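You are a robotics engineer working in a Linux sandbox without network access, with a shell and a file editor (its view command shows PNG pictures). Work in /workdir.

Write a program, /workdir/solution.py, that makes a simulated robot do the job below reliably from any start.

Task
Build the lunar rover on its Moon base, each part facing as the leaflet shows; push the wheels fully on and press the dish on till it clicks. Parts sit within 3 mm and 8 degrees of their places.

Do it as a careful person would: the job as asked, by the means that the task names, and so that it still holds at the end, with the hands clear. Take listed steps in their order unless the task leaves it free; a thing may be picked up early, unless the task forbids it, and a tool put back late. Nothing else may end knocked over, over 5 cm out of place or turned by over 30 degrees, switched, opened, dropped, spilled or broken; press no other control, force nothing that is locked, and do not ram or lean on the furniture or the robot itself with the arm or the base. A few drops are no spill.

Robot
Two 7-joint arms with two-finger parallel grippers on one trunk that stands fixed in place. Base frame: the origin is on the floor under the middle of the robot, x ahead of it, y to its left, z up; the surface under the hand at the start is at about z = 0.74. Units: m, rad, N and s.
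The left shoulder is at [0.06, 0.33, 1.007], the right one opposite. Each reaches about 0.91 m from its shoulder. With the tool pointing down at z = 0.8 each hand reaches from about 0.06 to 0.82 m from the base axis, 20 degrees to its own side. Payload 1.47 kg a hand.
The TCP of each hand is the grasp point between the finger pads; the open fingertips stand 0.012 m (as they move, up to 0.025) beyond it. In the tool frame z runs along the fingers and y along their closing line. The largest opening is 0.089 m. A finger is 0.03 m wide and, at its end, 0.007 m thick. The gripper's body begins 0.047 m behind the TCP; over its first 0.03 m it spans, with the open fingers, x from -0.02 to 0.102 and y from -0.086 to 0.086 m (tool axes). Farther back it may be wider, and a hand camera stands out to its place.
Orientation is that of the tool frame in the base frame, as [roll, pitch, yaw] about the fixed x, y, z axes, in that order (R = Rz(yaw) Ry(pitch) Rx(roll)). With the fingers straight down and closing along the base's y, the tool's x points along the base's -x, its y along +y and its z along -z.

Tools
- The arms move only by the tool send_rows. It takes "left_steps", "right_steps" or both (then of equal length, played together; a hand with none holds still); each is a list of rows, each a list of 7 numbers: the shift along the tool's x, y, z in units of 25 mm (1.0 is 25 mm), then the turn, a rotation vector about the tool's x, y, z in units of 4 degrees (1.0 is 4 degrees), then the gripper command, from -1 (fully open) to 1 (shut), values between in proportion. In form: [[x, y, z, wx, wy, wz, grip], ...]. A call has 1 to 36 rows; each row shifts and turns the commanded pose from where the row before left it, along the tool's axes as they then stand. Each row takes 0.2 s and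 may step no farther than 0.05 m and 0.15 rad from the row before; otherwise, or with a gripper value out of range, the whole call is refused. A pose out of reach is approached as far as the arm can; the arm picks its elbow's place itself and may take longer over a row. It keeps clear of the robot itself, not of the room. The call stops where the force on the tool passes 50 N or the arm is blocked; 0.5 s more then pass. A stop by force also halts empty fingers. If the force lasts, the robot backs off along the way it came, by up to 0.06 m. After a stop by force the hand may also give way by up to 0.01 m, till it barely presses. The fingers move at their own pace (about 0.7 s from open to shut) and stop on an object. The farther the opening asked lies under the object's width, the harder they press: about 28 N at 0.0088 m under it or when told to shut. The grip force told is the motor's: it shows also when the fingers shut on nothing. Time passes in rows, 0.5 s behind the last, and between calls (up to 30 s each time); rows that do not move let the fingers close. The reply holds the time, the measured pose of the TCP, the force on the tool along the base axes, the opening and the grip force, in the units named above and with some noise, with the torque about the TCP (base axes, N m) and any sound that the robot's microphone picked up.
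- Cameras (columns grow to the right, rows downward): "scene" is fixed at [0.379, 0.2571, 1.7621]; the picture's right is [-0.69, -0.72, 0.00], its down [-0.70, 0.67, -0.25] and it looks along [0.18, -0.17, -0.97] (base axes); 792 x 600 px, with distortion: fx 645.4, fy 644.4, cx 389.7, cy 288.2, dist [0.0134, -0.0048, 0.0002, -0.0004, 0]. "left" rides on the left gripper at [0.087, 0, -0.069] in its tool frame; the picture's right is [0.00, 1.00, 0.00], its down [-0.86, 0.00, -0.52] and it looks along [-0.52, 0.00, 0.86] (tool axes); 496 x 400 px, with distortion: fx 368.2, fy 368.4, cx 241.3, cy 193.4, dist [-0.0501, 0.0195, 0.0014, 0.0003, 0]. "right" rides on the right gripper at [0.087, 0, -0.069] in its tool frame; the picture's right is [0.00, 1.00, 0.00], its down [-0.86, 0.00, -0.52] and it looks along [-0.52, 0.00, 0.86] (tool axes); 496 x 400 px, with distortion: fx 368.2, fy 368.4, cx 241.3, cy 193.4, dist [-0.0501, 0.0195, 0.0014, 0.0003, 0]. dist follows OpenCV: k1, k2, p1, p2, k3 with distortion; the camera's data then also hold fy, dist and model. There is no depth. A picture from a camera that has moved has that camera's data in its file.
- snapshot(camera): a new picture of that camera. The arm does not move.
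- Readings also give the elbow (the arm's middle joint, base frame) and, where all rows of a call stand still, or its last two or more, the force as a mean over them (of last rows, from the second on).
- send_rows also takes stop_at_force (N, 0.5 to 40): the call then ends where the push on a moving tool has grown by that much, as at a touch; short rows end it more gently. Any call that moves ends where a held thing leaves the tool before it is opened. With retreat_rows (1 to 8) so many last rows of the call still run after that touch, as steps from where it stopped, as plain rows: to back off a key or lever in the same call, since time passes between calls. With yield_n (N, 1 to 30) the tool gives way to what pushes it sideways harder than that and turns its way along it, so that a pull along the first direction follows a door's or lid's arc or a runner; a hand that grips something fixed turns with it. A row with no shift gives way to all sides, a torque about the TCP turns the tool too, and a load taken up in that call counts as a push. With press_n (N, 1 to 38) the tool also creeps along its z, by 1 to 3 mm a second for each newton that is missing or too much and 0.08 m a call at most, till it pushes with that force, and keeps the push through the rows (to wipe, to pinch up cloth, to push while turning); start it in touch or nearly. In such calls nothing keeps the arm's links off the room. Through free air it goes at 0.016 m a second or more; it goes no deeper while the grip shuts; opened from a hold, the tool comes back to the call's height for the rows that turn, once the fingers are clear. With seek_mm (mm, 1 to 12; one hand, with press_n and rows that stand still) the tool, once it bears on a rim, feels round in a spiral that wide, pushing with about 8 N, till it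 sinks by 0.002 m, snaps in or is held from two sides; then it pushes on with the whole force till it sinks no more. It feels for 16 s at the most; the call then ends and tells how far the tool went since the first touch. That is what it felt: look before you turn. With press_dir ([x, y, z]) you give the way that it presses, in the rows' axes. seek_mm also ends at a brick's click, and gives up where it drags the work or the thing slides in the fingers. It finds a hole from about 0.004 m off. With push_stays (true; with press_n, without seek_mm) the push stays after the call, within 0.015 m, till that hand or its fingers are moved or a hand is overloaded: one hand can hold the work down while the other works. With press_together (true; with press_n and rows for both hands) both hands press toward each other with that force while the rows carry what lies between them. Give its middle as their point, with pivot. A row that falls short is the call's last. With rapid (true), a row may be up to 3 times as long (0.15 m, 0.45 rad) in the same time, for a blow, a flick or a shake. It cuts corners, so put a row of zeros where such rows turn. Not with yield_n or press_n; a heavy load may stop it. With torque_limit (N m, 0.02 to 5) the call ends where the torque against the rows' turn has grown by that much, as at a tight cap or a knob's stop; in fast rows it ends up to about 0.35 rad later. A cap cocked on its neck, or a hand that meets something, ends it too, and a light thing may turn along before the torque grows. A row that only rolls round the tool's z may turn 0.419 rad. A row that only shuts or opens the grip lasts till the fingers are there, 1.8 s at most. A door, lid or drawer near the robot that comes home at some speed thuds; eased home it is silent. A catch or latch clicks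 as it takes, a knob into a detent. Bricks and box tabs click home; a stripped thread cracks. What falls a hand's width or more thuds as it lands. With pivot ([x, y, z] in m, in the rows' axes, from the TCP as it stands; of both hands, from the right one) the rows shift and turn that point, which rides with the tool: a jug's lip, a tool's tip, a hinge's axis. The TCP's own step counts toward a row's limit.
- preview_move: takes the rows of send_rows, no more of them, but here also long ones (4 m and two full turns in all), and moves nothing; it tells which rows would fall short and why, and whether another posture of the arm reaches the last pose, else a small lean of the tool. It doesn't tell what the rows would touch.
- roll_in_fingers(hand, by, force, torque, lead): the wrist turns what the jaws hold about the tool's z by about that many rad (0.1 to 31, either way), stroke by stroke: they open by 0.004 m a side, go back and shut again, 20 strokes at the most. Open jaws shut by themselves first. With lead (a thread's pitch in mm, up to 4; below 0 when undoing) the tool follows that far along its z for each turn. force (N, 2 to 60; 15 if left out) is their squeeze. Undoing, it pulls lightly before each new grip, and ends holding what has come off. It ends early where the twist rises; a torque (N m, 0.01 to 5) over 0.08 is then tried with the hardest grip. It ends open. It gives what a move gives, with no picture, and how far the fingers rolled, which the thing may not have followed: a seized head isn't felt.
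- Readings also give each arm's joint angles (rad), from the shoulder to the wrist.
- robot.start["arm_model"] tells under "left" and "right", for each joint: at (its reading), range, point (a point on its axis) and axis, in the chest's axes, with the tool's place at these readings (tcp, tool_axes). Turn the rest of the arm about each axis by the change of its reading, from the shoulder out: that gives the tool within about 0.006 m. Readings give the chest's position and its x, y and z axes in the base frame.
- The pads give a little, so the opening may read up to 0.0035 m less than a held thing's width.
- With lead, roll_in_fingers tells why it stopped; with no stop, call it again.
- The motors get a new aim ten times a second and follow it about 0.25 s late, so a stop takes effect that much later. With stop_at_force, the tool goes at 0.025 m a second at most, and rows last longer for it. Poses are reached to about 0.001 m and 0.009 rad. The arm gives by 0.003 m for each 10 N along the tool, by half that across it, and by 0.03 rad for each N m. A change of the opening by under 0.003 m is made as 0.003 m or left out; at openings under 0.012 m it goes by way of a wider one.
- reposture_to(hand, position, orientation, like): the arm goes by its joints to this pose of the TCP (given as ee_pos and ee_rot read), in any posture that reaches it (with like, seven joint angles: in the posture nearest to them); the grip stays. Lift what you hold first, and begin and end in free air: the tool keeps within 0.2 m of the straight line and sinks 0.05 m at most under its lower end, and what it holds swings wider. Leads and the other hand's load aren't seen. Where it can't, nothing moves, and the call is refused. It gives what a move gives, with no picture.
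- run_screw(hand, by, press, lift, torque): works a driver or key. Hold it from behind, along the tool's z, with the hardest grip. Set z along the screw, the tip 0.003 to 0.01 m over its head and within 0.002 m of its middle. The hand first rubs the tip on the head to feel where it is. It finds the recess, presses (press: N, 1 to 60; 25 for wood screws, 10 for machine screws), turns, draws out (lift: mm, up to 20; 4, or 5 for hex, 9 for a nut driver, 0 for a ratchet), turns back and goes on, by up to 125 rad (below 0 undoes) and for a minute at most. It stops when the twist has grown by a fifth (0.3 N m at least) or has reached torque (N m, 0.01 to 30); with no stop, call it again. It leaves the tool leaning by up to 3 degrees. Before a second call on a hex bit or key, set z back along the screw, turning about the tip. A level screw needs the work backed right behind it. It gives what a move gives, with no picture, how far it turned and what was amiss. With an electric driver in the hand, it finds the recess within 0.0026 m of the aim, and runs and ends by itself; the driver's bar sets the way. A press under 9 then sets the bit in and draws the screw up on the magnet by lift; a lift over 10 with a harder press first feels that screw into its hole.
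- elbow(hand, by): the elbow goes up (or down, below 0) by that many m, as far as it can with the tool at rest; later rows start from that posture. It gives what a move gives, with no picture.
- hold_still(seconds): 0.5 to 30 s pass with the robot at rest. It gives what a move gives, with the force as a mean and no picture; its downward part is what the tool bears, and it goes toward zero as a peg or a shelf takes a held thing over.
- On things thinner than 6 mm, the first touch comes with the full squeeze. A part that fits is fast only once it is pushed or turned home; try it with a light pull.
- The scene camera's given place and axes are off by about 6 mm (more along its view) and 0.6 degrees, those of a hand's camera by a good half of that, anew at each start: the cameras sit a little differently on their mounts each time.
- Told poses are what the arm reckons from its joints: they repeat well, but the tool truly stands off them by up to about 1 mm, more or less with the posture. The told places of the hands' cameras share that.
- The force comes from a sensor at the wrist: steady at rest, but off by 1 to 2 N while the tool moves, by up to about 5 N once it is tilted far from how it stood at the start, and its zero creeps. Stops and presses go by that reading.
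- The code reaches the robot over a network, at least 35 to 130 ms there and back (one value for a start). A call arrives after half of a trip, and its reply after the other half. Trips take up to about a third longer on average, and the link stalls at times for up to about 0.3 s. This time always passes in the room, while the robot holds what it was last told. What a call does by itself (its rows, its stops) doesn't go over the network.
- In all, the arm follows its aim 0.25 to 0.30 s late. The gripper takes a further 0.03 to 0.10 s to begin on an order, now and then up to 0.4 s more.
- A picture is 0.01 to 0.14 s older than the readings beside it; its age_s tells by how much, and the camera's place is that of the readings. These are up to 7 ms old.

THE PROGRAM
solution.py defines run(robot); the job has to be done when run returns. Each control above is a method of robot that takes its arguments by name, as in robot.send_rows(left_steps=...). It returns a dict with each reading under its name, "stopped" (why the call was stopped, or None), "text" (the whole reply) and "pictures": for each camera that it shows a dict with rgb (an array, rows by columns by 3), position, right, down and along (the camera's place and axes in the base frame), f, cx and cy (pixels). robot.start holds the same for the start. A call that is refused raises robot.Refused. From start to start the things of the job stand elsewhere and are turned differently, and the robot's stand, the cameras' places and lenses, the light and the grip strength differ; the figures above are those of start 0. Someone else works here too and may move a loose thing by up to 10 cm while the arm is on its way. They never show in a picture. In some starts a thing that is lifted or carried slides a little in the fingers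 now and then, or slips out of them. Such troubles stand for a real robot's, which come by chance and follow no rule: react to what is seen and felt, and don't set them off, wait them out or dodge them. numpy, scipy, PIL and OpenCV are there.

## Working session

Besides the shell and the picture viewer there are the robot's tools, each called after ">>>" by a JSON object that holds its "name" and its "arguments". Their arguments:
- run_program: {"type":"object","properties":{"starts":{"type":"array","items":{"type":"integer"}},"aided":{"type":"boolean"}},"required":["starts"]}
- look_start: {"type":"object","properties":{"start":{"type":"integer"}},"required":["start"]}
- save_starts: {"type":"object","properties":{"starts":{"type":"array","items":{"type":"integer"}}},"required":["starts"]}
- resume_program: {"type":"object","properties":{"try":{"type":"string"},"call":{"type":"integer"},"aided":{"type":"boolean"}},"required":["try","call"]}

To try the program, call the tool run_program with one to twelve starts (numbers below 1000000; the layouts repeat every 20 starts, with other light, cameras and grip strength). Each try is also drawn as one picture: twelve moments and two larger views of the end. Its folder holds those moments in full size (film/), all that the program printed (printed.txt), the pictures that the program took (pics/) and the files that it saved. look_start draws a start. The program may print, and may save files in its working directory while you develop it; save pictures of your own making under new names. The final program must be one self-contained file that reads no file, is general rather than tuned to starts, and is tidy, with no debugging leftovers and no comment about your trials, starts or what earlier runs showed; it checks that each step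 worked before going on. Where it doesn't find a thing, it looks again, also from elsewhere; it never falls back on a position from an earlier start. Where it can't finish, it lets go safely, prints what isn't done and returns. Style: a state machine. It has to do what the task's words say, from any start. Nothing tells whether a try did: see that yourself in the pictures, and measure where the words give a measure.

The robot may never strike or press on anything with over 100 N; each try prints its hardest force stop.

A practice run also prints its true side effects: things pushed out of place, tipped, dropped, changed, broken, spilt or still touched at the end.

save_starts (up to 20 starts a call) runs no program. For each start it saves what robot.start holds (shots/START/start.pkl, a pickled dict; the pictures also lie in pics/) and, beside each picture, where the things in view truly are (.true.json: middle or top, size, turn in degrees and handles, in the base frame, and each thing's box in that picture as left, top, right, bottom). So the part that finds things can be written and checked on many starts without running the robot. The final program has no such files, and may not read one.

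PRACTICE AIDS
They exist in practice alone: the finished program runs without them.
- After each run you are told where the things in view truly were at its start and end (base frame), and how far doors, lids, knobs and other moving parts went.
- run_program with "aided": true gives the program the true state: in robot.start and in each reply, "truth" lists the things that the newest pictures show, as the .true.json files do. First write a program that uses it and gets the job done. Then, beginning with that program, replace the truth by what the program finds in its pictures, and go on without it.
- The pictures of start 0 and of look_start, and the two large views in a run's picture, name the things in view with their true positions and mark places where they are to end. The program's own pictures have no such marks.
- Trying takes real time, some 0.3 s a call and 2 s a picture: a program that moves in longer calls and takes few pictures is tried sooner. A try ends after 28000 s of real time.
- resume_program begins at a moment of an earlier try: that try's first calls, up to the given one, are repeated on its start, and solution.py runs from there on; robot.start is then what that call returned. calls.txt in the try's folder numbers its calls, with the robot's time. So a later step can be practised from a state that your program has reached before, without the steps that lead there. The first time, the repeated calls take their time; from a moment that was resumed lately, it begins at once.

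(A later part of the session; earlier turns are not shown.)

>>> {"name": "run_program", "arguments": {"starts": [320,321,323,324,328,335], "aided": true}}

```text
start 320: the program ran to its end; ended at 1502 s after 1165 calls; force stops 0; side effects: none; picture: runs/023_start320/film.png
truly, at the start (base frame, m): moon base middle [0.555, 0.104, 0.756], turned -176.0 degrees; rover chassis middle [0.583, 0.428, 0.77], turned -93.0 degrees; rover wheel middle [0.485, -0.106, 0.77], turned -112.0 degrees; orange fender middle [0.575, -0.103, 0.758], turned -86.0 degrees; rover wheel middle [0.488, -0.156, 0.77], turned -112.0 degrees; orange fender middle [0.603, -0.17, 0.758], turned 80.0 degrees; rover wheel middle [0.492, -0.206, 0.77], turned -112.0 degrees; orange fender middle [0.67, -0.096, 0.758], turned -86.0 degrees; rover wheel middle [0.495, -0.256, 0.77], turned -112.0 degrees; orange fender middle [0.675, -0.169, 0.758], turned -86.0 degrees; blue rover seat middle [0.565, 0.317, 0.767], turned -93.0 degrees; blue rover seat middle [0.63, 0.313, 0.767], turned -93.0 degrees; black console middle [0.505, 0.323, 0.764], turned -93.0 degrees; gold camera middle [0.694, 0.31, 0.763], turned -93.0 degrees; antenna mast middle [0.69, -0.246, 0.777], turned -86.0 degrees; gold dish antenna middle [0.595, -0.25, 0.761], turned -86.0 degrees
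truly, at the end (base frame, m): moon base middle [0.555, 0.105, 0.756], turned -176.0 degrees; rover chassis middle [0.554, 0.112, 0.782], turned -176.0 degrees; rover wheel middle [0.604, 0.176, 0.786], turned -91.0 degrees; orange fender middle [0.596, 0.175, 0.804], turned 4.0 degrees; rover wheel middle [0.614, 0.04, 0.786], turned -104.0 degrees; orange fender middle [0.503, 0.169, 0.804], turned -176.0 degrees; rover wheel middle [0.495, 0.168, 0.786], turned -110.0 degrees; orange fender middle [0.513, 0.034, 0.804], turned -176.0 degrees; rover wheel middle [0.504, 0.033, 0.786], turned -89.0 degrees; orange fender middle [0.605, 0.04, 0.804], turned 4.0 degrees; blue rover seat middle [0.576, 0.084, 0.813], turned -176.0 degrees; blue rover seat middle [0.535, 0.081, 0.813], turned -177.0 degrees; black console middle [0.553, 0.124, 0.81], turned -176.0 degrees; gold camera middle [0.523, 0.209, 0.809], turned -176.0 degrees; antenna mast middle [0.571, 0.208, 0.823], turned -122.0 degrees; gold dish antenna middle [0.571, 0.208, 0.865], turned -148.0 degrees
chassis: the way was cut short
chassis: slid in the fingers
fender: the way was cut short
seat: didn't go on
seat: didn't go on
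The rover is built.
real 1936 s, calls 1165, pics 139

start 321: the program ran to its end; ended at 1300 s after 989 calls; force stops 0; side effects: none; picture: runs/023_start321/film.png
truly, at the start (base frame, m): moon base middle [0.587, 0.032, 0.756], turned -105.0 degrees; rover chassis middle [0.568, 0.374, 0.77], turned -96.0 degrees; rover wheel middle [0.495, -0.14, 0.77], turned -118.0 degrees; orange fender middle [0.585, -0.143, 0.758], turned -90.0 degrees; rover wheel middle [0.495, -0.19, 0.77], turned -118.0 degrees; orange fender middle [0.585, -0.216, 0.758], turned -90.0 degrees; rover wheel middle [0.495, -0.24, 0.77], turned -118.0 degrees; orange fender middle [0.68, -0.143, 0.758], turned -90.0 degrees; rover wheel middle [0.495, -0.29, 0.77], turned -118.0 degrees; orange fender middle [0.68, -0.216, 0.758], turned -90.0 degrees; blue rover seat middle [0.545, 0.263, 0.767], turned -96.0 degrees; blue rover seat middle [0.609, 0.257, 0.767], turned -96.0 degrees; black console middle [0.485, 0.272, 0.764], turned -96.0 degrees; gold camera middle [0.674, 0.25, 0.763], turned -96.0 degrees; antenna mast middle [0.69, -0.293, 0.777], turned -90.0 degrees; gold dish antenna middle [0.63, -0.304, 0.761], turned -47.0 degrees
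truly, at the end (base frame, m): moon base middle [0.587, 0.032, 0.756], turned -105.0 degrees; rover chassis middle [0.579, 0.034, 0.782], turned -105.0 degrees; rover wheel middle [0.667, 0.067, 0.786], turned -37.0 degrees; orange fender middle [0.665, 0.059, 0.804], turned 75.0 degrees; rover wheel middle [0.507, -0.003, 0.786], turned -44.0 degrees; orange fender middle [0.534, 0.095, 0.804], turned 75.0 degrees; rover wheel middle [0.638, -0.039, 0.786], turned -38.0 degrees; orange fender middle [0.64, -0.031, 0.804], turned -105.0 degrees; rover wheel middle [0.536, 0.103, 0.786], turned 169.0 degrees; orange fender middle [0.509, 0.006, 0.804], turned -105.0 degrees; blue rover seat middle [0.602, 0.006, 0.813], turned -105.0 degrees; blue rover seat middle [0.613, 0.047, 0.813], turned -105.0 degrees; black console middle [0.567, 0.037, 0.81], turned -106.0 degrees; gold camera middle [0.478, 0.037, 0.809], turned -105.0 degrees; antenna mast middle [0.494, 0.083, 0.823], turned 77.0 degrees; gold dish antenna middle [0.494, 0.083, 0.865], turned 43.0 degrees
chassis: the way was cut short
fender: the way was cut short
The rover is built.
real 1733 s, calls 989, pics 119

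start 323: the program ran to its end; ended at 1891 s after 1370 calls; force stops 0; side effects: none; picture: runs/023_start323/film.png
truly, at the start (base frame, m): moon base middle [0.481, 0.18, 0.756], turned -96.0 degrees; rover chassis middle [0.429, 0.481, 0.77], turned -96.0 degrees; rover wheel middle [0.345, -0.04, 0.77], turned -106.0 degrees; orange fender middle [0.435, -0.043, 0.758], turned -90.0 degrees; rover wheel middle [0.345, -0.09, 0.77], turned -106.0 degrees; orange fender middle [0.435, -0.116, 0.758], turned -90.0 degrees; rover wheel middle [0.345, -0.14, 0.77], turned -106.0 degrees; orange fender middle [0.53, -0.043, 0.758], turned -90.0 degrees; rover wheel middle [0.345, -0.19, 0.77], turned -106.0 degrees; orange fender middle [0.53, -0.116, 0.758], turned -90.0 degrees; blue rover seat middle [0.405, 0.371, 0.767], turned -96.0 degrees; blue rover seat middle [0.47, 0.364, 0.767], turned -96.0 degrees; black console middle [0.346, 0.38, 0.764], turned -96.0 degrees; gold camera middle [0.534, 0.358, 0.763], turned -96.0 degrees; antenna mast middle [0.54, -0.193, 0.777], turned -90.0 degrees; gold dish antenna middle [0.445, -0.191, 0.761], turned -90.0 degrees
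truly, at the end (base frame, m): moon base middle [0.481, 0.18, 0.756], turned -96.0 degrees; rover chassis middle [0.473, 0.181, 0.782], turned -96.0 degrees; rover wheel middle [0.543, 0.119, 0.786], turned -28.0 degrees; orange fender middle [0.553, 0.22, 0.804], turned 84.0 degrees; rover wheel middle [0.554, 0.228, 0.786], turned -27.0 degrees; orange fender middle [0.409, 0.141, 0.804], turned -96.0 degrees; rover wheel middle [0.419, 0.241, 0.786], turned 176.0 degrees; orange fender middle [0.544, 0.127, 0.804], turned -96.0 degrees; rover wheel middle [0.408, 0.132, 0.786], turned -34.0 degrees; orange fender middle [0.418, 0.233, 0.804], turned 84.0 degrees; blue rover seat middle [0.501, 0.157, 0.813], turned -96.0 degrees; blue rover seat middle [0.505, 0.199, 0.813], turned -95.0 degrees; black console middle [0.461, 0.182, 0.81], turned -96.0 degrees; gold camera middle [0.373, 0.167, 0.809], turned -95.0 degrees; antenna mast middle [0.381, 0.214, 0.823], turned 157.0 degrees; gold dish antenna middle [0.381, 0.214, 0.865], turned 27.0 degrees
fender: the way was cut short
mast: the way was cut short
dish: the way was cut short
dish: the grip failed
The rover is built.
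real 2273 s, calls 1370, pics 170

start 324: the program ran to its end; ended at 1684 s after 1288 calls; force stops 0; side effects: none; picture: runs/023_start324/film.png
truly, at the start (base frame, m): moon base middle [0.595, 0.064, 0.756], turned -102.0 degrees; rover chassis middle [0.571, 0.376, 0.77], turned -90.0 degrees; rover wheel middle [0.495, -0.14, 0.77], turned -106.0 degrees; orange fender middle [0.585, -0.143, 0.758], turned -90.0 degrees; rover wheel middle [0.495, -0.19, 0.77], turned -106.0 degrees; orange fender middle [0.585, -0.216, 0.758], turned -90.0 degrees; rover wheel middle [0.495, -0.24, 0.77], turned -106.0 degrees; orange fender middle [0.68, -0.143, 0.758], turned -90.0 degrees; rover wheel middle [0.495, -0.29, 0.77], turned -106.0 degrees; orange fender middle [0.68, -0.216, 0.758], turned -90.0 degrees; blue rover seat middle [0.558, 0.264, 0.767], turned -90.0 degrees; blue rover seat middle [0.623, 0.264, 0.767], turned -90.0 degrees; black console middle [0.498, 0.268, 0.764], turned -90.0 degrees; gold camera middle [0.687, 0.264, 0.763], turned -90.0 degrees; antenna mast middle [0.69, -0.293, 0.777], turned -90.0 degrees; gold dish antenna middle [0.595, -0.291, 0.761], turned -90.0 degrees
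truly, at the end (base frame, m): moon base middle [0.595, 0.064, 0.756], turned -102.0 degrees; rover chassis middle [0.588, 0.066, 0.782], turned -103.0 degrees; rover wheel middle [0.541, 0.132, 0.786], turned -40.0 degrees; orange fender middle [0.672, 0.095, 0.804], turned 77.0 degrees; rover wheel middle [0.674, 0.103, 0.786], turned -34.0 degrees; orange fender middle [0.519, 0.034, 0.804], turned -103.0 degrees; rover wheel middle [0.517, 0.025, 0.786], turned -39.0 degrees; orange fender middle [0.652, 0.004, 0.804], turned -103.0 degrees; rover wheel middle [0.65, -0.004, 0.786], turned -14.0 degrees; orange fender middle [0.539, 0.124, 0.804], turned 77.0 degrees; blue rover seat middle [0.612, 0.039, 0.813], turned -103.0 degrees; blue rover seat middle [0.622, 0.08, 0.813], turned -103.0 degrees; black console middle [0.576, 0.068, 0.81], turned -102.0 degrees; gold camera middle [0.487, 0.064, 0.809], turned -103.0 degrees; antenna mast middle [0.5, 0.11, 0.823], turned 71.0 degrees; gold dish antenna middle [0.5, 0.11, 0.865], turned -75.0 degrees
chassis: the way was cut short
wheel: slid in the fingers
dish: the way was cut short
dish: not seen in the fingers
dish: not found
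The rover is built.
real 2122 s, calls 1288, pics 159

start 328: the program ran to its end; ended at 2311 s after 1628 calls; force stops 0; side effects: none; picture: runs/023_start328/film.png
truly, at the start (base frame, m): moon base middle [0.553, 0.074, 0.756], turned 113.0 degrees; rover chassis middle [0.573, 0.396, 0.77], turned -109.0 degrees; rover wheel middle [0.495, -0.14, 0.77], turned -112.0 degrees; orange fender middle [0.585, -0.143, 0.758], turned -90.0 degrees; rover wheel middle [0.495, -0.19, 0.77], turned -112.0 degrees; orange fender middle [0.585, -0.216, 0.758], turned -90.0 degrees; rover wheel middle [0.495, -0.24, 0.77], turned -112.0 degrees; orange fender middle [0.68, -0.143, 0.758], turned -90.0 degrees; rover wheel middle [0.495, -0.29, 0.77], turned -112.0 degrees; orange fender middle [0.68, -0.216, 0.758], turned -90.0 degrees; blue rover seat middle [0.551, 0.265, 0.767], turned -95.0 degrees; blue rover seat middle [0.615, 0.258, 0.767], turned -95.0 degrees; black console middle [0.491, 0.273, 0.764], turned -95.0 degrees; gold camera middle [0.679, 0.252, 0.763], turned -95.0 degrees; antenna mast middle [0.69, -0.293, 0.777], turned -90.0 degrees; gold dish antenna middle [0.621, -0.286, 0.761], turned -153.0 degrees
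truly, at the end (base frame, m): moon base middle [0.551, 0.078, 0.756], turned 112.0 degrees; rover chassis middle [0.557, 0.08, 0.787], turned 112.0 degrees; rover wheel middle [0.65, 0.001, 0.757], turned 108.0 degrees; orange fender middle [0.46, -0.372, 0.751], turned -91.0 degrees; rover wheel middle [0.591, 0.155, 0.796], turned 20.0 degrees; orange fender middle [0.68, -0.143, 0.758], turned -90.0 degrees; orange fender middle [0.68, -0.216, 0.758], turned -90.0 degrees; blue rover seat middle [0.507, 0.258, 0.767], turned -109.0 degrees; blue rover seat middle [0.689, 0.268, 0.767], turned -94.0 degrees; black console middle [0.484, 0.273, 0.764], turned -104.0 degrees; gold camera middle [0.801, 0.271, 0.753], turned -66.0 degrees; antenna mast middle [0.69, -0.293, 0.777], turned -90.0 degrees; gold dish antenna middle [0.621, -0.286, 0.761], turned -153.0 degrees; cream rover tray middle [0.59, -0.215, 0.755], turned -90.0 degrees; yellow duster middle [0.743, -0.476, 0.756], its own corners [[0.788, -0.443, 0.741], [0.853, -0.53, 0.741], [0.649, -0.436, 0.745], [0.631, -0.403, 0.751]], 24% lying open; teal rover tray middle [0.573, 0.341, 0.745], turned -95.0 degrees
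chassis: the way was cut short
fender: the way was cut short
fender: its place isn't where it was
fender: its place isn't where it was
fender: its place isn't where it was
fender: no table felt under it
fender: its place isn't where it was
fender: its place isn't where it was
fender: its place isn't where it was
fender: its place isn't where it was
fender: its place isn't where it was
fender: its place isn't where it was
Not done: fender, fender, fender, fender, seat, seat, console, camera, mast, dish, the dish's click
real 2319 s, calls 1628, pics 215

start 335: the program ran to its end; ended at 3515 s after 2545 calls; force stops 0; side effects: rv fender2 on the floor; rv seat0 on the floor; rv camera on the floor; rv mast on the floor; rv chassis broken; rv dish is still touched; picture: runs/023_start335/film.png
truly, at the start (base frame, m): moon base middle [0.525, 0.037, 0.756], turned -104.0 degrees; rover chassis middle [0.519, 0.368, 0.77], turned 85.0 degrees; rover wheel middle [0.452, -0.148, 0.77], turned -112.0 degrees; orange fender middle [0.541, -0.16, 0.758], turned -95.0 degrees; rover wheel middle [0.447, -0.198, 0.77], turned -112.0 degrees; orange fender middle [0.534, -0.232, 0.758], turned -95.0 degrees; rover wheel middle [0.442, -0.248, 0.77], turned -112.0 degrees; orange fender middle [0.636, -0.169, 0.758], turned -95.0 degrees; rover wheel middle [0.438, -0.298, 0.77], turned -112.0 degrees; orange fender middle [0.629, -0.241, 0.758], turned -95.0 degrees; blue rover seat middle [0.535, 0.237, 0.767], turned -86.0 degrees; blue rover seat middle [0.599, 0.242, 0.767], turned -86.0 degrees; black console middle [0.475, 0.235, 0.764], turned -86.0 degrees; gold camera middle [0.664, 0.247, 0.763], turned -86.0 degrees; antenna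 mast middle [0.631, -0.319, 0.777], turned -95.0 degrees; gold dish antenna middle [0.537, -0.308, 0.761], turned -95.0 degrees
truly, at the end (base frame, m): moon base middle [0.525, 0.037, 0.756], turned -104.0 degrees; rover chassis middle [-8.46, 8.248, -59.974], turned -104.0 degrees; rover wheel middle [0.453, 0.114, 0.784], turned -18.0 degrees; orange fender middle [0.64, 0.167, 0.76], turned 33.0 degrees; rover wheel middle [0.506, -0.095, 0.767], turned 103.0 degrees; rover wheel middle [0.687, 0.042, 0.768], turned -34.0 degrees; orange fender middle [0.73, -0.006, 0.754], turned 9.0 degrees; blue rover seat middle [0.551, -0.345, 0.75], turned -162.0 degrees; black console middle [0.663, 0.524, 0.754], turned 165.0 degrees; antenna mast middle [0.36, -0.166, 0.009], turned 56.0 degrees; gold dish antenna middle [0.105, -0.053, 0.158], turned 128.0 degrees; teal rover tray middle [0.545, 0.316, 0.745], turned -85.0 degrees; cream rover tray middle [0.539, -0.232, 0.755], turned -95.0 degrees
chassis: the way was cut short
chassis: the fingers met something
chassis: the fingers met something
chassis: slid in the fingers
seat: not found
seat: didn't go on
console: the fingers met something
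console: no table felt under it
console: no table felt under it
console: no table felt under it
console: the fingers met something
console: no table felt under it
console: slid in the fingers
console: the way was cut short
dish: didn't click
dish: the rover isn't where it was
dish: the base isn't found
dish: the base isn't found
dish: the base isn't found
dish: the base isn't found
dish: the base isn't found
dish: the base isn't found
dish: the base isn't found
dish: the base isn't found
dish: the base isn't found
Not done: the dish's click
real 4311 s, calls 2545, pics 337
```

```bash
cd /workdir; ls; ls runs | tail -20; wc -l dev/p*.py
```

```text
__pycache__
dev
pics
runs
shots
solution.py
start0
020_start251
021_start300
021_start301
021_start302
021_start303
021_start304
021_start306
021_start308
022_start310
022_start311
022_start312
022_start313
022_start314
022_start316
023_start320
023_start321
023_start323
023_start324
023_start328
023_start335
   208 dev/p1_geom.py
   244 dev/p2_models.py
   167 dev/p3_view.py
   117 dev/p4_fit.py
   300 dev/p5_find.py
   223 dev/p6_arm.py
   281 dev/p7_plan.py
   604 dev/p8_build.py
   103 dev/pmodels.py
  2247 total
```

```bash
cd /workdir/dev; cat p8_build.py
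```

```text
# ---------------------------------------------------------------- the job

SURVEY = {"left": ((0.44, 0.12, 5), (0.66, 0.14, 24), (0.66, 0.40, 22), (0.44, 0.42, 5)),  # x, y and slant
          "right": ((0.44, -0.05, 5), (0.66, -0.06, 24), (0.66, -0.29, 22), (0.44, -0.31, 5))}
SEEN = 0.3  # the least support of something that is there
GATE = 4 * MM  # how far before its stud, axle or socket a part is lined up
REAR_BOX, DISH_KNOB = np.array([7, 78, 51.6]) * MM, np.array([0, 0, 32.6]) * MM
MAX_SETBACKS, MAX_MOVES = 10, 50


class Builder:
    """The state machine: each state is a method that gives the next one."""

    def __init__(self, robot):
        self.robot = robot
        self.arms = [Arm(robot, name) for name in ("left", "right")]
        self.places = leaflet()
        self.base = Thing("base", frame(EZ * TABLE))
        self.met = []  # all parts that have been seen
        self.loose, self.unsure = [], []  # those that lie about, and those that need a look all round
        self.doubts, self.failures = [], []  # things that weren't as thought, and tool poses that did no good
        self.spots, self.extent, self.clutter = [], None, None
        self.place = self.places[0]  # the leaflet's step in hand
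        self.move = self.target = None  # the move in hand, and where it goes: that step's place or a bare spot
        self.held = None  # the pose of the held part in the tool's axes
        self.calibrated = set()
        self.surveys = self.moves = self.setbacks = self.misses = 0
        self.clicked = self.inspected = self.spare = False

    def run(self):
        state = self.survey
        while state:
            try:
                state = state()
            except self.robot.Refused as refusal:
                again = self.survey if self.held is None else self.put_aside
                state = None if state == self.finish else self.setback(f"refused: {refusal}", again)

    def setback(self, reason, state):
        print(f"{self.place.kind}: {reason}")
        self.setbacks += 1
        if self.setbacks <= MAX_SETBACKS:
            return state
        return self.put_aside if self.held is not None and self.setbacks <= MAX_SETBACKS + 2 else self.finish

    def give_up(self, thing, reason):
        """A part wasn't as thought: it is looked for anew, and the rover checked if it lay by that."""
        self.doubts.append(thing)
        if thing in self.loose:
            self.loose.remove(thing)
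        return self.setback(reason, self.inspect if self.by_rover(thing) else self.survey)

    # ------------------------------------------------------------ what is known

    @property
    def built(self):
        return [place.part for place in self.places if place.part]

    def things(self, but=None):
        return [thing for thing in [self.base] + self.built + self.loose if thing is not but]

    def missing(self, loose):
        """How many parts of each kind are neither on the rover nor among these."""
        return Counter(place.kind for place in self.places if not place.part) - Counter(thing.kind for thing in loose)

    def room(self, but=None):
        return Room(self.things(but), self.extent, self.failures)

    def by_rover(self, thing):
        return self.places[0].done and gap_between(thing.pose, self.base.pose)[0] < 0.16

    def host(self, place):
        """The pose of what a place is on."""
        return next((thing.pose for thing in [self.base] + self.built if thing.kind == place.host), np.eye(4))

    def goal(self, place):
        return self.host(place) @ place.pose

    def seat(self, place):
        """The pose in which a part comes to rest in its place."""
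        return self.goal(place) @ SAG.get(place.kind, np.eye(4))

    def way(self, place):
        return self.host(place)[:3, :3] @ place.way

    def error(self, place, pose):
        """How far a part at this pose is short of its place, off to the side of it, and turned from it."""
        middle, goal, way = SHAPES[place.kind].middle, self.goal(place), self.way(place)
        shift = apply(self.seat(place), middle) - apply(pose, middle)
        turn = rotvec(inverse(goal) @ pose @ min(symmetries(place.kind), key=lambda s: gap_between(goal, pose @ s)[1]))
        if len(symmetries(place.kind)) > 1:
            turn = np.cross(turn, place.way)
        return shift @ way, np.linalg.norm(np.cross(shift, way)), np.linalg.norm(turn)

    def rover(self, kinds):
        """The parts of these kinds that are in their places, as one shape in the base's axes; and the others."""
        parts = [place.part for place in self.places if place.done] + [self.base]
        parts, shape = [part for part in parts if part.kind in kinds], Shape()
        for part in parts:
            shape.add(part.shape, inverse(self.base.pose) @ part.pose)
        return shape, [thing for thing in self.things() if thing not in parts]

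    def move_rover(self, pose):
        change = planar(*pose[:2, 3], TABLE, yaw_of(pose)) @ inverse(self.base.pose)
        for thing in [self.base] + self.built:
            thing.pose = change @ thing.pose

    def forget(self, place):
        """A part isn't in its place, and so neither is what was on it."""
        place.part, place.done = None, False
        self.clicked &= place.kind != "dish"
        for other in self.places:
            if other.host == place.kind:
                self.forget(other)

    def other(self, arm):
        return next(item for item in self.arms if item is not arm)

    # ------------------------------------------------------------ getting about

    def load(self, arm):
        return self.move.thing if self.held is not None and arm is self.move.arm else None

    def headroom(self, arm, pose, top):
        """How far a tool pose must rise for the hand and its load to pass over that height."""
        points = apply(pose, hand_corners(arm.opening, arm.opening))
        if self.load(arm):
            points = np.r_[points, apply(pose @ self.held, self.move.thing.shape.cloud)]
        return max(0.0, top + 0.02 - points[:, 2].min())

    def travel(self, arm, goal, back=EZ):
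        """Rises, and goes across to a pose that lies back from the goal just enough to clear all things."""
        if self.extent is None:
            return arm.swing(goal)
        room, start = self.room(self.load(arm)), arm.aim
        top = room.top_along(start[:3, 3], goal[:3, 3], 0.2)
        start = shifted(start, EZ * self.headroom(arm, start, top))
        end = shifted(goal, back / back[2] * self.headroom(arm, goal, top))
        overhangs = [room.overhang(pose) for pose in arm.path(arm.aim, [start, end])]
        lift = EZ * min(2 * (max(overhangs) - max(overhangs[0], overhangs[-1])), 0.06)
        arm.glide(shifted(start, lift))
        return not arm.reply["stopped"] and arm.swing(shifted(end, lift)) and (not lift.any() or arm.glide(end))

    def make_way(self, arm):
        """Parks the other arm; tells whether it is out of the way."""
        other = self.other(arm)
        return gap_between(other.aim, other.parking)[0] < 0.02 or self.travel(other, other.parking)

    def look_from(self, arm, tool):
        self.make_way(arm)
        arm.set_grip(OPEN)
        self.travel(arm, tool)
        return arm.look()

    def tool_for(self, back):
        """The tool's pose for the held part to stand that far short of where it goes."""
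        goal = shifted(self.goal(self.target), -self.way(self.target) * back)
        planned = self.move.end @ self.move.grip.pose
        return min(goal @ symmetries(self.target.kind) @ inverse(self.held),
                   key=lambda tool: gap_between(tool, planned)[1])

    def let_go(self):
        """Opens a little, backs off, opens wide and looks."""
        arm, thing = self.move.arm, self.move.thing
        thing.pose, self.held = arm.tool @ self.held, None
        arm.spread(min(arm.opening + 2 * RELEASE + MM, OPEN))
        top = Room(self.things() + [thing], self.extent).top_along(arm.aim[:3, 3], arm.aim[:3, 3], 0.07)
        back = max(0.05, (self.headroom(arm, arm.aim, top) - 0.015) / -arm.aim[2, 2])
        arm.glide(arm.aim @ frame(-EZ * back), pace=0.01)
        arm.spread(OPEN)
        return arm.look()

    # ------------------------------------------------------------ measuring

    def find_rover(self, view, slack, others=()):
        """The base's pose by the chassis and the parts on its studs; None if they don't show there."""
        body, rest = self.rover(("chassis", "fender", "seat", "console", "camera"))
        rest = [thing for thing in rest if thing in self.built] + list(others)
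        pose, support = locate(body, self.base.pose, view, slack, rest, reach=36, turns=(-3, -1.5, 0, 1.5, 3), tries=2)
        plausible = gap_between(pose, self.base.pose)[0] < 3 * MM or painted(body, pose, view, rest)[0] > 0.7
        return pose if support > SEEN and plausible else None

    def measure_rover(self, view, others=()):
        pose = self.find_rover(view, STANDING, others)
        if pose is not None:
            self.move_rover(pose)
        return pose is not None

    def measure_held(self, view):
        """Follows the held part if it has slid; tells whether it is seen between the fingers."""
        thing = self.move.thing
        thing.pose = view.tool @ self.held
        if view.opening < EMPTY:
            return False
        pose, support = seen_in_hand(thing, view)
        moved = np.linalg.norm(view.project(apply(pose, thing.shape.cloud)) - view.project(thing.cloud), axis=1)
        if support > SEEN and moved.mean() > 2:
            thing.pose, self.held = pose, inverse(view.tool) @ pose
        return support > SEEN

    def measure_host(self, view):
        """Finds what the held part goes on, in the same picture as the part."""
        thing = self.move.thing
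        if self.target.host == "base":
            view = self.other(self.move.arm).look()
            seen, support = locate(thing.shape, thing.pose, view, (4, 4, 0.1, 0.1, 0.1, 1), reach=8)
            pose, backing = locate(self.base.shape, self.base.pose, view, STANDING, [Thing(thing.kind, seen)])
            if min(support, backing) > SEEN:
                self.move_rover(thing.pose @ inverse(seen) @ pose)
            return min(support, backing) > SEEN
        if self.target.host and not self.measure_rover(view, [thing]):
            return False
        if self.target.host == "mast":
            mast = self.built[-1]
            mast.pose = locate(mast.shape, mast.pose, view, (0.4, 0.4, 0.3, 1.5, 1.5, 1), [thing], reach=6)[0]
        return True

    def judge(self, place, views):
        """Takes note of how a part sits in its place; tells whether it is seen there at all."""
        pose, support = seen_in_place(Thing(place.kind, self.seat(place)), views, self.things(place.part))
        short, aside, turn = self.error(place, pose)
        place.done = support > SEEN and short < 2.8 * MM and aside < 5 * MM and turn < 12 * DEG
        place.part.pose = pose if support > SEEN and not place.done else self.seat(place)
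        return support > SEEN

    # ------------------------------------------------------------ planning

    def site(self, arm, place, options, but):
        watch = shifted(self.base.pose, self.way(place) * (place.depth + GATE)) if place.host else None
        return Site(arm, place.kind, self.goal(place), self.room(but), RELEASE, options, watch)

    def sources(self, things):
        return [(arm, thing, Site(arm, thing.kind, thing.pose, self.room(thing), SPREAD, grips(thing.kind, self.spare)))
                for arm in self.arms for thing in things]

    def targets(self, place):
        return {arm: self.site(arm, place, grips(place.kind, self.spare), place.part) for arm in self.arms}

    def blocker(self, place):
        """The nearest of the later steps, if no hand can get at this place any more; else None."""
        later = [other for other in self.places[self.places.index(place):] if other.done and other.kind != place.kind]
        if later and not any(site.usable() for site in self.targets(place).values()):
            return min(later, key=lambda other: np.linalg.norm(other.part.middle - self.goal(place)[:3, 3]))
        return None

    def asides(self, kind, rest):
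        """Places on the bare table where a part could lie that way."""
        reach = np.linalg.norm(apply(rest, SHAPES[kind].cloud)[:, :2], axis=1).max()
        things = self.things(self.move.thing if self.held is not None else None)
        room, spots = Room(things + [doubt for doubt in self.doubts if doubt.kind == "spot"], self.extent), []
        for spot in self.spots:
            if (len(spots) < 6 and all(np.linalg.norm(spot - other) > 0.08 for other in spots)
                    and np.linalg.norm(room.cloud[:, :2] - spot[:2], axis=1).min() > reach + 0.01):
                spots.append(spot)
        yaws = (0, 90) if kind == "wheel" else range(0, 360, 90)
        return [Place(kind, None, planar(*spot, yaw * DEG) @ rest, -EZ, 0.015) for spot in spots for yaw in yaws]

    def plan_relay(self, place, sources, limit):
        """A move to a bare spot from where a part can go on to its place, or else to lie there more handily."""
        best, targets, kind = None, self.targets(place), place.kind
        for rest in rests(kind) + attitudes(kind) * (kind == "dish"):  # a dish set on its rim tips upright
            for aside in self.asides(kind, rest):
                move = best_move(sources, self.targets(aside), 2 * limit)
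                if move:
                    onward = best_move(self.sources([Thing(kind, aside.pose)]), targets)
                    cost = move.cost / 2 + (onward.cost if onward else detour(move))
                    if cost < limit:
                        best, limit = (move, aside), cost
            if best and limit < 2 * MAX_COST:
                break
        return best

    def plan(self, places, things):
        """Plans a move of one of these parts to the hardest of the places, or a relay; tells whether there is any."""
        sources = self.sources(things)
        plans = [(best_move(sources, self.targets(place)), place) for place in places]
        move, self.place = max(plans, key=lambda plan: plan[0].cost if plan[0] else -1)
        self.move, self.target = move, self.place
        if move and move.cost < EASY:
            return True
        blocker = None if move else self.blocker(self.place)
        if blocker:
            self.place, sources = blocker, self.sources([blocker.part])
        relay = self.plan_relay(self.place, sources, move.cost - 5 if move else np.inf)
        if relay:
            self.move, self.target = relay
        return self.move is not None

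    def replan(self, targets, limit):
        """Picks the place that the part goes to most easily as it is now held; tells whether there is any."""
        grip = Grip(inverse(self.held), self.move.grip.width, 0)
        for target in targets:
            cost, end = self.site(self.move.arm, target, [grip], self.move.thing).best(0)
< truncated lines 294-324 >
... += [thing for thing in found if thing not in self.unsure]
        self.spots = overview.spots()
        if not self.clutter:
            self.extent = np.concatenate([thing.cloud for thing in self.things()])
            self.clutter = overview.as_clutter()
        return self.choose

    def examine(self):
        """Looks from all round at a part that has been moved or has fallen, to see just how it lies."""
        thing = self.unsure.pop()
        arm, distance = self.arms[int(thing.middle[1] < 0)], 0.22 + np.ptp(thing.shape.cloud, axis=0).max() / 2
        tools = [lookout(arm, thing.middle, distance, 25, self.room(), roll=roll * DEG) for roll in (50, 170, 290)]
        views = [self.look_from(arm, tool) for tool in tools if tool is not None]
        pose, score = seen_all_round(thing, views, self.things(thing)) if views else (thing.pose, 0)
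        if score > SURE[thing.kind] * credit(thing, self.doubts):
            thing.pose = pose
            self.met.append(thing)
        else:
            self.doubts.append(thing)
            self.loose.remove(thing)
        return self.choose

    def choose(self):
        """Takes the leaflet's next step and plans which arm brings which part; fallen parts go first."""
        if self.unsure:
            return self.examine
        self.place = next((place for place in self.places if not place.done), self.places[-1])
        self.moves += 1
        if self.moves > MAX_MOVES or self.setbacks > MAX_SETBACKS:
            return self.finish
        if self.place.done:
            return self.press if not self.clicked else self.finish if self.inspected else self.inspect
        alike = [place for place in self.places if place.kind == self.place.kind and not place.done]
        things = [thing for thing in self.loose if thing.kind == self.place.kind]
        askew = [place for place in alike if place.part]
        if askew:
            alike, things = askew[:1], [askew[0].part]
        if not things:
            return self.setback("not found", self.survey)
        self.misses, self.inspected = 0, False
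        fallen = [thing for thing in things if uprightness(thing.kind, thing.pose) < FALLEN]
        for group, self.spare in ((fallen, True), (things, False), (things, True)):
            if group and self.plan(alike, group):
                return self.approach
        self.doubts += things
        self.loose = [thing for thing in self.loose if thing not in things]
        self.failures.clear()
        return self.setback("no way to bring it", self.inspect if askew else self.survey)

    def approach(self):
        """Goes over the part and looks whether it lies as thought."""
        arm, thing = self.move.arm, self.move.thing
        tool = self.move.start @ self.move.grip.pose
        arm.set_grip(OPEN)
        if not (self.make_way(arm) and self.travel(arm, tool, -tool[:3, 2])):
            self.failures.append(tool)
            return self.setback("the hand didn't get there", self.survey)
        view, grip = arm.look(), self.move.grip
        arm.zero = arm.force
        if self.by_rover(thing):
            self.measure_rover(view, [thing])
        pose, score = closer_look(thing, view, self.things(thing))
        if score < SURE[thing.kind] * credit(thing, self.doubts):
            return self.give_up(thing, "not where it was")
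        shift, turn = gap_between(thing.pose, pose)
        self.move.start, thing.pose = pose @ inverse(thing.pose) @ self.move.start, pose
        room = self.room(thing).around(thing.cloud)
        clear = room.clearance(self.move.start @ grip.pose, grip.width, grip.opening(SPREAD))
        return self.grasp if shift < 0.008 and turn < 10 * DEG and clear > MM / 2 else self.choose

    def grasp(self):
        """Comes down round the part, grips it, and sees how it sits in the fingers."""
        arm, thing, grip = self.move.arm, self.move.thing, self.move.grip
        tool = self.move.start @ grip.pose
        above = shifted(tool, -tool[:3, 2] * (arm.aim[2, 3] - tool[2, 3]) / -tool[2, 2])
        arm.set_grip(grip.opening(SPREAD))
        arm.glide(above, above, above)
        if not arm.glide(tool, pace=0.005, stop_at_force=4):
            arm.glide(above)
            self.failures.append(tool)
            return self.give_up(thing, "the fingers met something")
        arm.settle(tool)
        arm.spread(0)
        view = arm.look()
        thing.pose = shifted(self.move.start, view.tool[:3, 1] * (view.tool[:3, 1] @ (view.tool - tool)[:3, 3]))
        pose, support = locate_in(frame(thing.middle), thing, view, (3, 3, 0.1, 0.1, 0.1, 3), reach=8)
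        if support < SEEN or not -3.5 * MM < view.opening - grip.width < 2 * MM:
            arm.spread(grip.opening(SPREAD))
            arm.glide(above)
            self.failures.append(tool)
            return self.give_up(thing, "the grip failed")
        thing.pose, self.held = pose, inverse(view.tool) @ pose
        if thing in self.loose:
            self.loose.remove(thing)
            return self.carry
        self.forget(self.place)
        short, aside, turn = self.error(self.place, pose)
        on_its_way = self.target is self.place and short < self.place.depth and aside < 3 * MM and turn < 20 * DEG
        return self.insert if on_its_way else self.draw_back

    def carry(self):
        """Takes the part to above where it goes; for the chassis, which hides its socket, the other hand watches."""
        arm, watcher = self.move.arm, self.other(self.move.arm)
        self.make_way(arm)
        if not self.travel(arm, self.tool_for(self.target.depth + GATE)):
            return self.setback("the way was cut short", self.put_aside)
        if self.target.host == "base":
            tool = lookout(watcher, self.base.middle, 0.40, 45, self.room(), arm.balls(arm.aim))
            if tool is None or not self.travel(watcher, tool):
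                return self.setback("the other hand can't watch", self.put_aside)
        return self.align

    def align(self):
        """Looks and corrects until the part stands right before where it goes."""
        arm = self.move.arm
        for _ in range(5):
            view = arm.look()
            if not self.measure_held(view):
                return self.setback("not seen in the fingers", self.put_aside)
            if not self.measure_host(view):
                return self.setback("its place isn't where it was", self.put_aside)
            shift, turn = gap_between(inverse(self.held), self.move.grip.pose)
            if shift > 5 * MM or turn > 5 * DEG:
                onward = self.carry if self.replan([self.target], EASY) else self.put_aside
                return self.setback("slid in the fingers", onward)
            gate = self.tool_for(self.target.depth + GATE)
            near = gap_between(gate, arm.tool)[0] < 2 * MM
            if not near:
                arm.glide(shifted(gate, EZ * max(0.0, arm.aim[2, 3] - gate[2, 3])))
            if not arm.glide(gate, pace=0.004, stop_at_force=3):
                self.misses += 1
                return self.setback("met something on the way down", self.carry if self.misses < 3 else self.put_aside)
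            if near or not self.target.host:
                break
        arm.settle(gate)
        arm.pause()
        arm.zero = arm.force
        return self.insert if self.target.host else self.set_down

    def insert(self):
        """Slides the part home, giving way to the side where it catches; a wheel is pushed up to its collar."""
        arm, way, depth = self.move.arm, self.way(self.target), self.target.depth
        seated, beyond = (2.5, 3.5 * MM) if self.target.kind == "wheel" else (1.2, -0.6 * MM)
        sight = (arm.aim @ MOUNT)[:3, 2]
        dither = unit(sight - sight @ way * way) * (0, 1.5, -1.5)[self.misses % 3] * MM
        home = shifted(self.tool_for(0), dither)
        free, nearest, stalls = min(depth, way @ (home - arm.tool)[:3, 3]), np.inf, 0
        arm.glide(shifted(arm.aim, dither), shifted(home, -way * min(0.4 * free, 4 * MM)), pace=0.001, stop_at_force=2.5)
        while stalls < 7 and arm.opening > EMPTY:
            short, resistance = way @ (home - arm.tool)[:3, 3], way @ (arm.zero - arm.force)
            if resistance < seated:
                free = short
            elif free - short > 0.55 * depth:  # it has missed, and tips the rover
                break
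            if short < -beyond or (short < min(0.3 * depth, 2.5 * MM + stalls * MM) and resistance > seated):
                return self.release
            nearest, stalls = (short, 0) if short < nearest - 0.7 * MM else (nearest, stalls + 1)
            ahead = 0 if resistance > 3.5 else 2 if resistance < 1 and 4 * MM < short < depth - 4 * MM else 0.8
            arm.creep(way, ahead * MM)
        self.misses += 1
        return self.setback("didn't go on", self.draw_back)

    def draw_back(self):
        """Draws the held part off its place, and feels that the rover doesn't come along."""
        arm, way, start = self.move.arm, self.way(self.place), self.move.arm.aim
        for _ in np.arange(self.error(self.place, arm.tool @ self.held)[0], self.place.depth + GATE, 2 * MM):
            arm.creep(-way, 2 * MM)
        arm.pause()
        if self.place.host != "base" and way @ (arm.force - arm.zero) > 0.8:
            arm.glide(start, pace=0.002)
            return self.setback("sticks", self.release)
        return self.carry if not self.misses else self.align if self.misses < 4 else self.put_aside

    def release(self):
        """Lets go, backs off and looks whether the part sits in its place."""
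        thing, place = self.move.thing, self.place
        view = self.let_go()
        if place.host != "base":
            self.measure_rover(view, [thing])
        place.part = thing
        self.judge(place, [view])
        if not place.done:
            return self.setback("doesn't seem to sit right", self.inspect)
        self.setbacks, self.failures = 0, []
        return self.choose

    def put_aside(self):
        """Takes a part that can't go on as it is held back to where it lay, or to a bare spot."""
        arm, kind = self.move.arm, self.move.thing.kind
        arm.pause()
        if self.misses > 2:
            self.failures.append(self.move.end @ self.move.grip.pose)
        self.misses += 1
        if arm.opening < EMPTY:
            self.move.thing.pose, self.held = arm.tool @ self.held, None
            return self.inspect if self.built else self.survey
        self.make_way(arm)
        choices = [self.asides(kind, rest) for rest in rests(kind)]
        former = Thing("spot", self.move.start, SHAPES[kind])
        if former.cloud[:, 2].min() < FLOORS[1] + 2 * MM and credit(former, self.doubts) == 1:
            choices.insert(0, [Place(kind, None, self.move.start, -EZ, 0.015)])
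        if any(self.replan(targets, MAX_COST) for targets in choices):
            self.travel(arm, self.tool_for(self.target.depth + GATE))
        else:
            self.travel(arm, shifted(arm.aim, (self.move.start - arm.aim @ self.held)[:3, 3]))
        return self.set_down

    def set_down(self):
        """Lowers the part until it touches, lets go and looks how it lies."""
        arm, thing = self.move.arm, self.move.thing
        drop = apply(arm.tool @ self.held, thing.shape.cloud)[:, 2].min() - TABLE
        if not arm.touch(shifted(arm.aim, -EZ * drop), 9 * MM) and self.setbacks <= MAX_SETBACKS:
            here = arm.tool @ self.held
            self.doubts.append(Thing("spot", here, thing.shape))
            return self.setback("no table felt under it", self.put_aside)
        view = self.let_go()
        if self.misses:
            return self.survey
        thing.pose = shifted(thing.pose, EZ * (TABLE - thing.cloud[:, 2].min()))
        thing.pose, score = closer_look(thing, view, self.things())
        self.loose.append(thing)
        return self.choose if score > SURE[thing.kind] else self.survey

    def press(self):
        """One hand keeps the rover's rear down while the other presses the dish until it clicks."""
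        chassis = self.built[0]
        points = [apply(chassis.pose, REAR_BOX), apply(self.built[-1].pose, DISH_KNOB)]
        _, tools, arms = min(((*best_pair(arms, points, self.room()), arms) for arms in (self.arms, self.arms[::-1])),
                             key=lambda option: option[0])
        if tools is None or not self.make_way(arms[0]):
            return self.setback("can't be reached with both hands", self.finish)
        ready = True
        for arm, tool in zip(arms, inverse(chassis.pose) @ tools):
            arm.set_grip(0)
            ready = (ready and self.travel(arm, chassis.pose @ tool) and self.measure_rover(arm.look())
                     and arm.touch(chassis.pose @ tool))
        self.clicked, self.inspected = ready and press_down(*arms), False
        for arm in arms[::-1]:
            self.travel(arm, arm.parking)
        return self.inspect if self.clicked else self.setback("didn't click", self.inspect if ready else self.survey)

    def inspect(self):
        """Looks at the rover from two sides and judges every part on it afresh."""
        views = []
        for arm in self.arms:
            tool = lookout(arm, self.base.middle + EZ * 0.04, 0.3, 42, self.room(), roll=70 * DEG)
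            view = self.look_from(arm, arm.home if tool is None else tool)
            if self.places[0].done:
                pose = self.find_rover(view, (4, 4, 1, 1, 1, 3))
            else:
                pose, support = locate(self.base.shape, self.base.pose, view, STANDING, self.built)
                pose = pose if support > SEEN else None
            if pose is not None:
                view.tool = self.base.pose @ inverse(pose) @ view.tool
                views.append(view)
        if not views:
            if not self.places[0].done:
                self.forget(self.places[0])
            return self.setback("the rover isn't where it was", self.survey)
        for place in self.places:
            if place.part and not (place.done and place.host == "base"):
                shown = max(painted(place.part.shape, self.seat(place), view, self.things(place.part))[1]
                            for view in views)
                if shown > 0.25 and not self.judge(place, views):
                    self.forget(place)
        self.inspected = True
        return self.survey if self.missing(self.loose) else self.choose

    def finish(self):
        """Tells what is left undone and takes the hands clear."""
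        undone = [place.kind for place in self.places if not place.done] + ["the dish's click"] * (not self.clicked)
        print("Not done: " + ", ".join(undone) if undone else "The rover is built.")
        if self.held is not None:
            self.set_down()
        self.make_way(self.arms[0])
        for arm in self.arms:
            self.travel(arm, arm.home)


def run(robot):
    Builder(robot).run()
```

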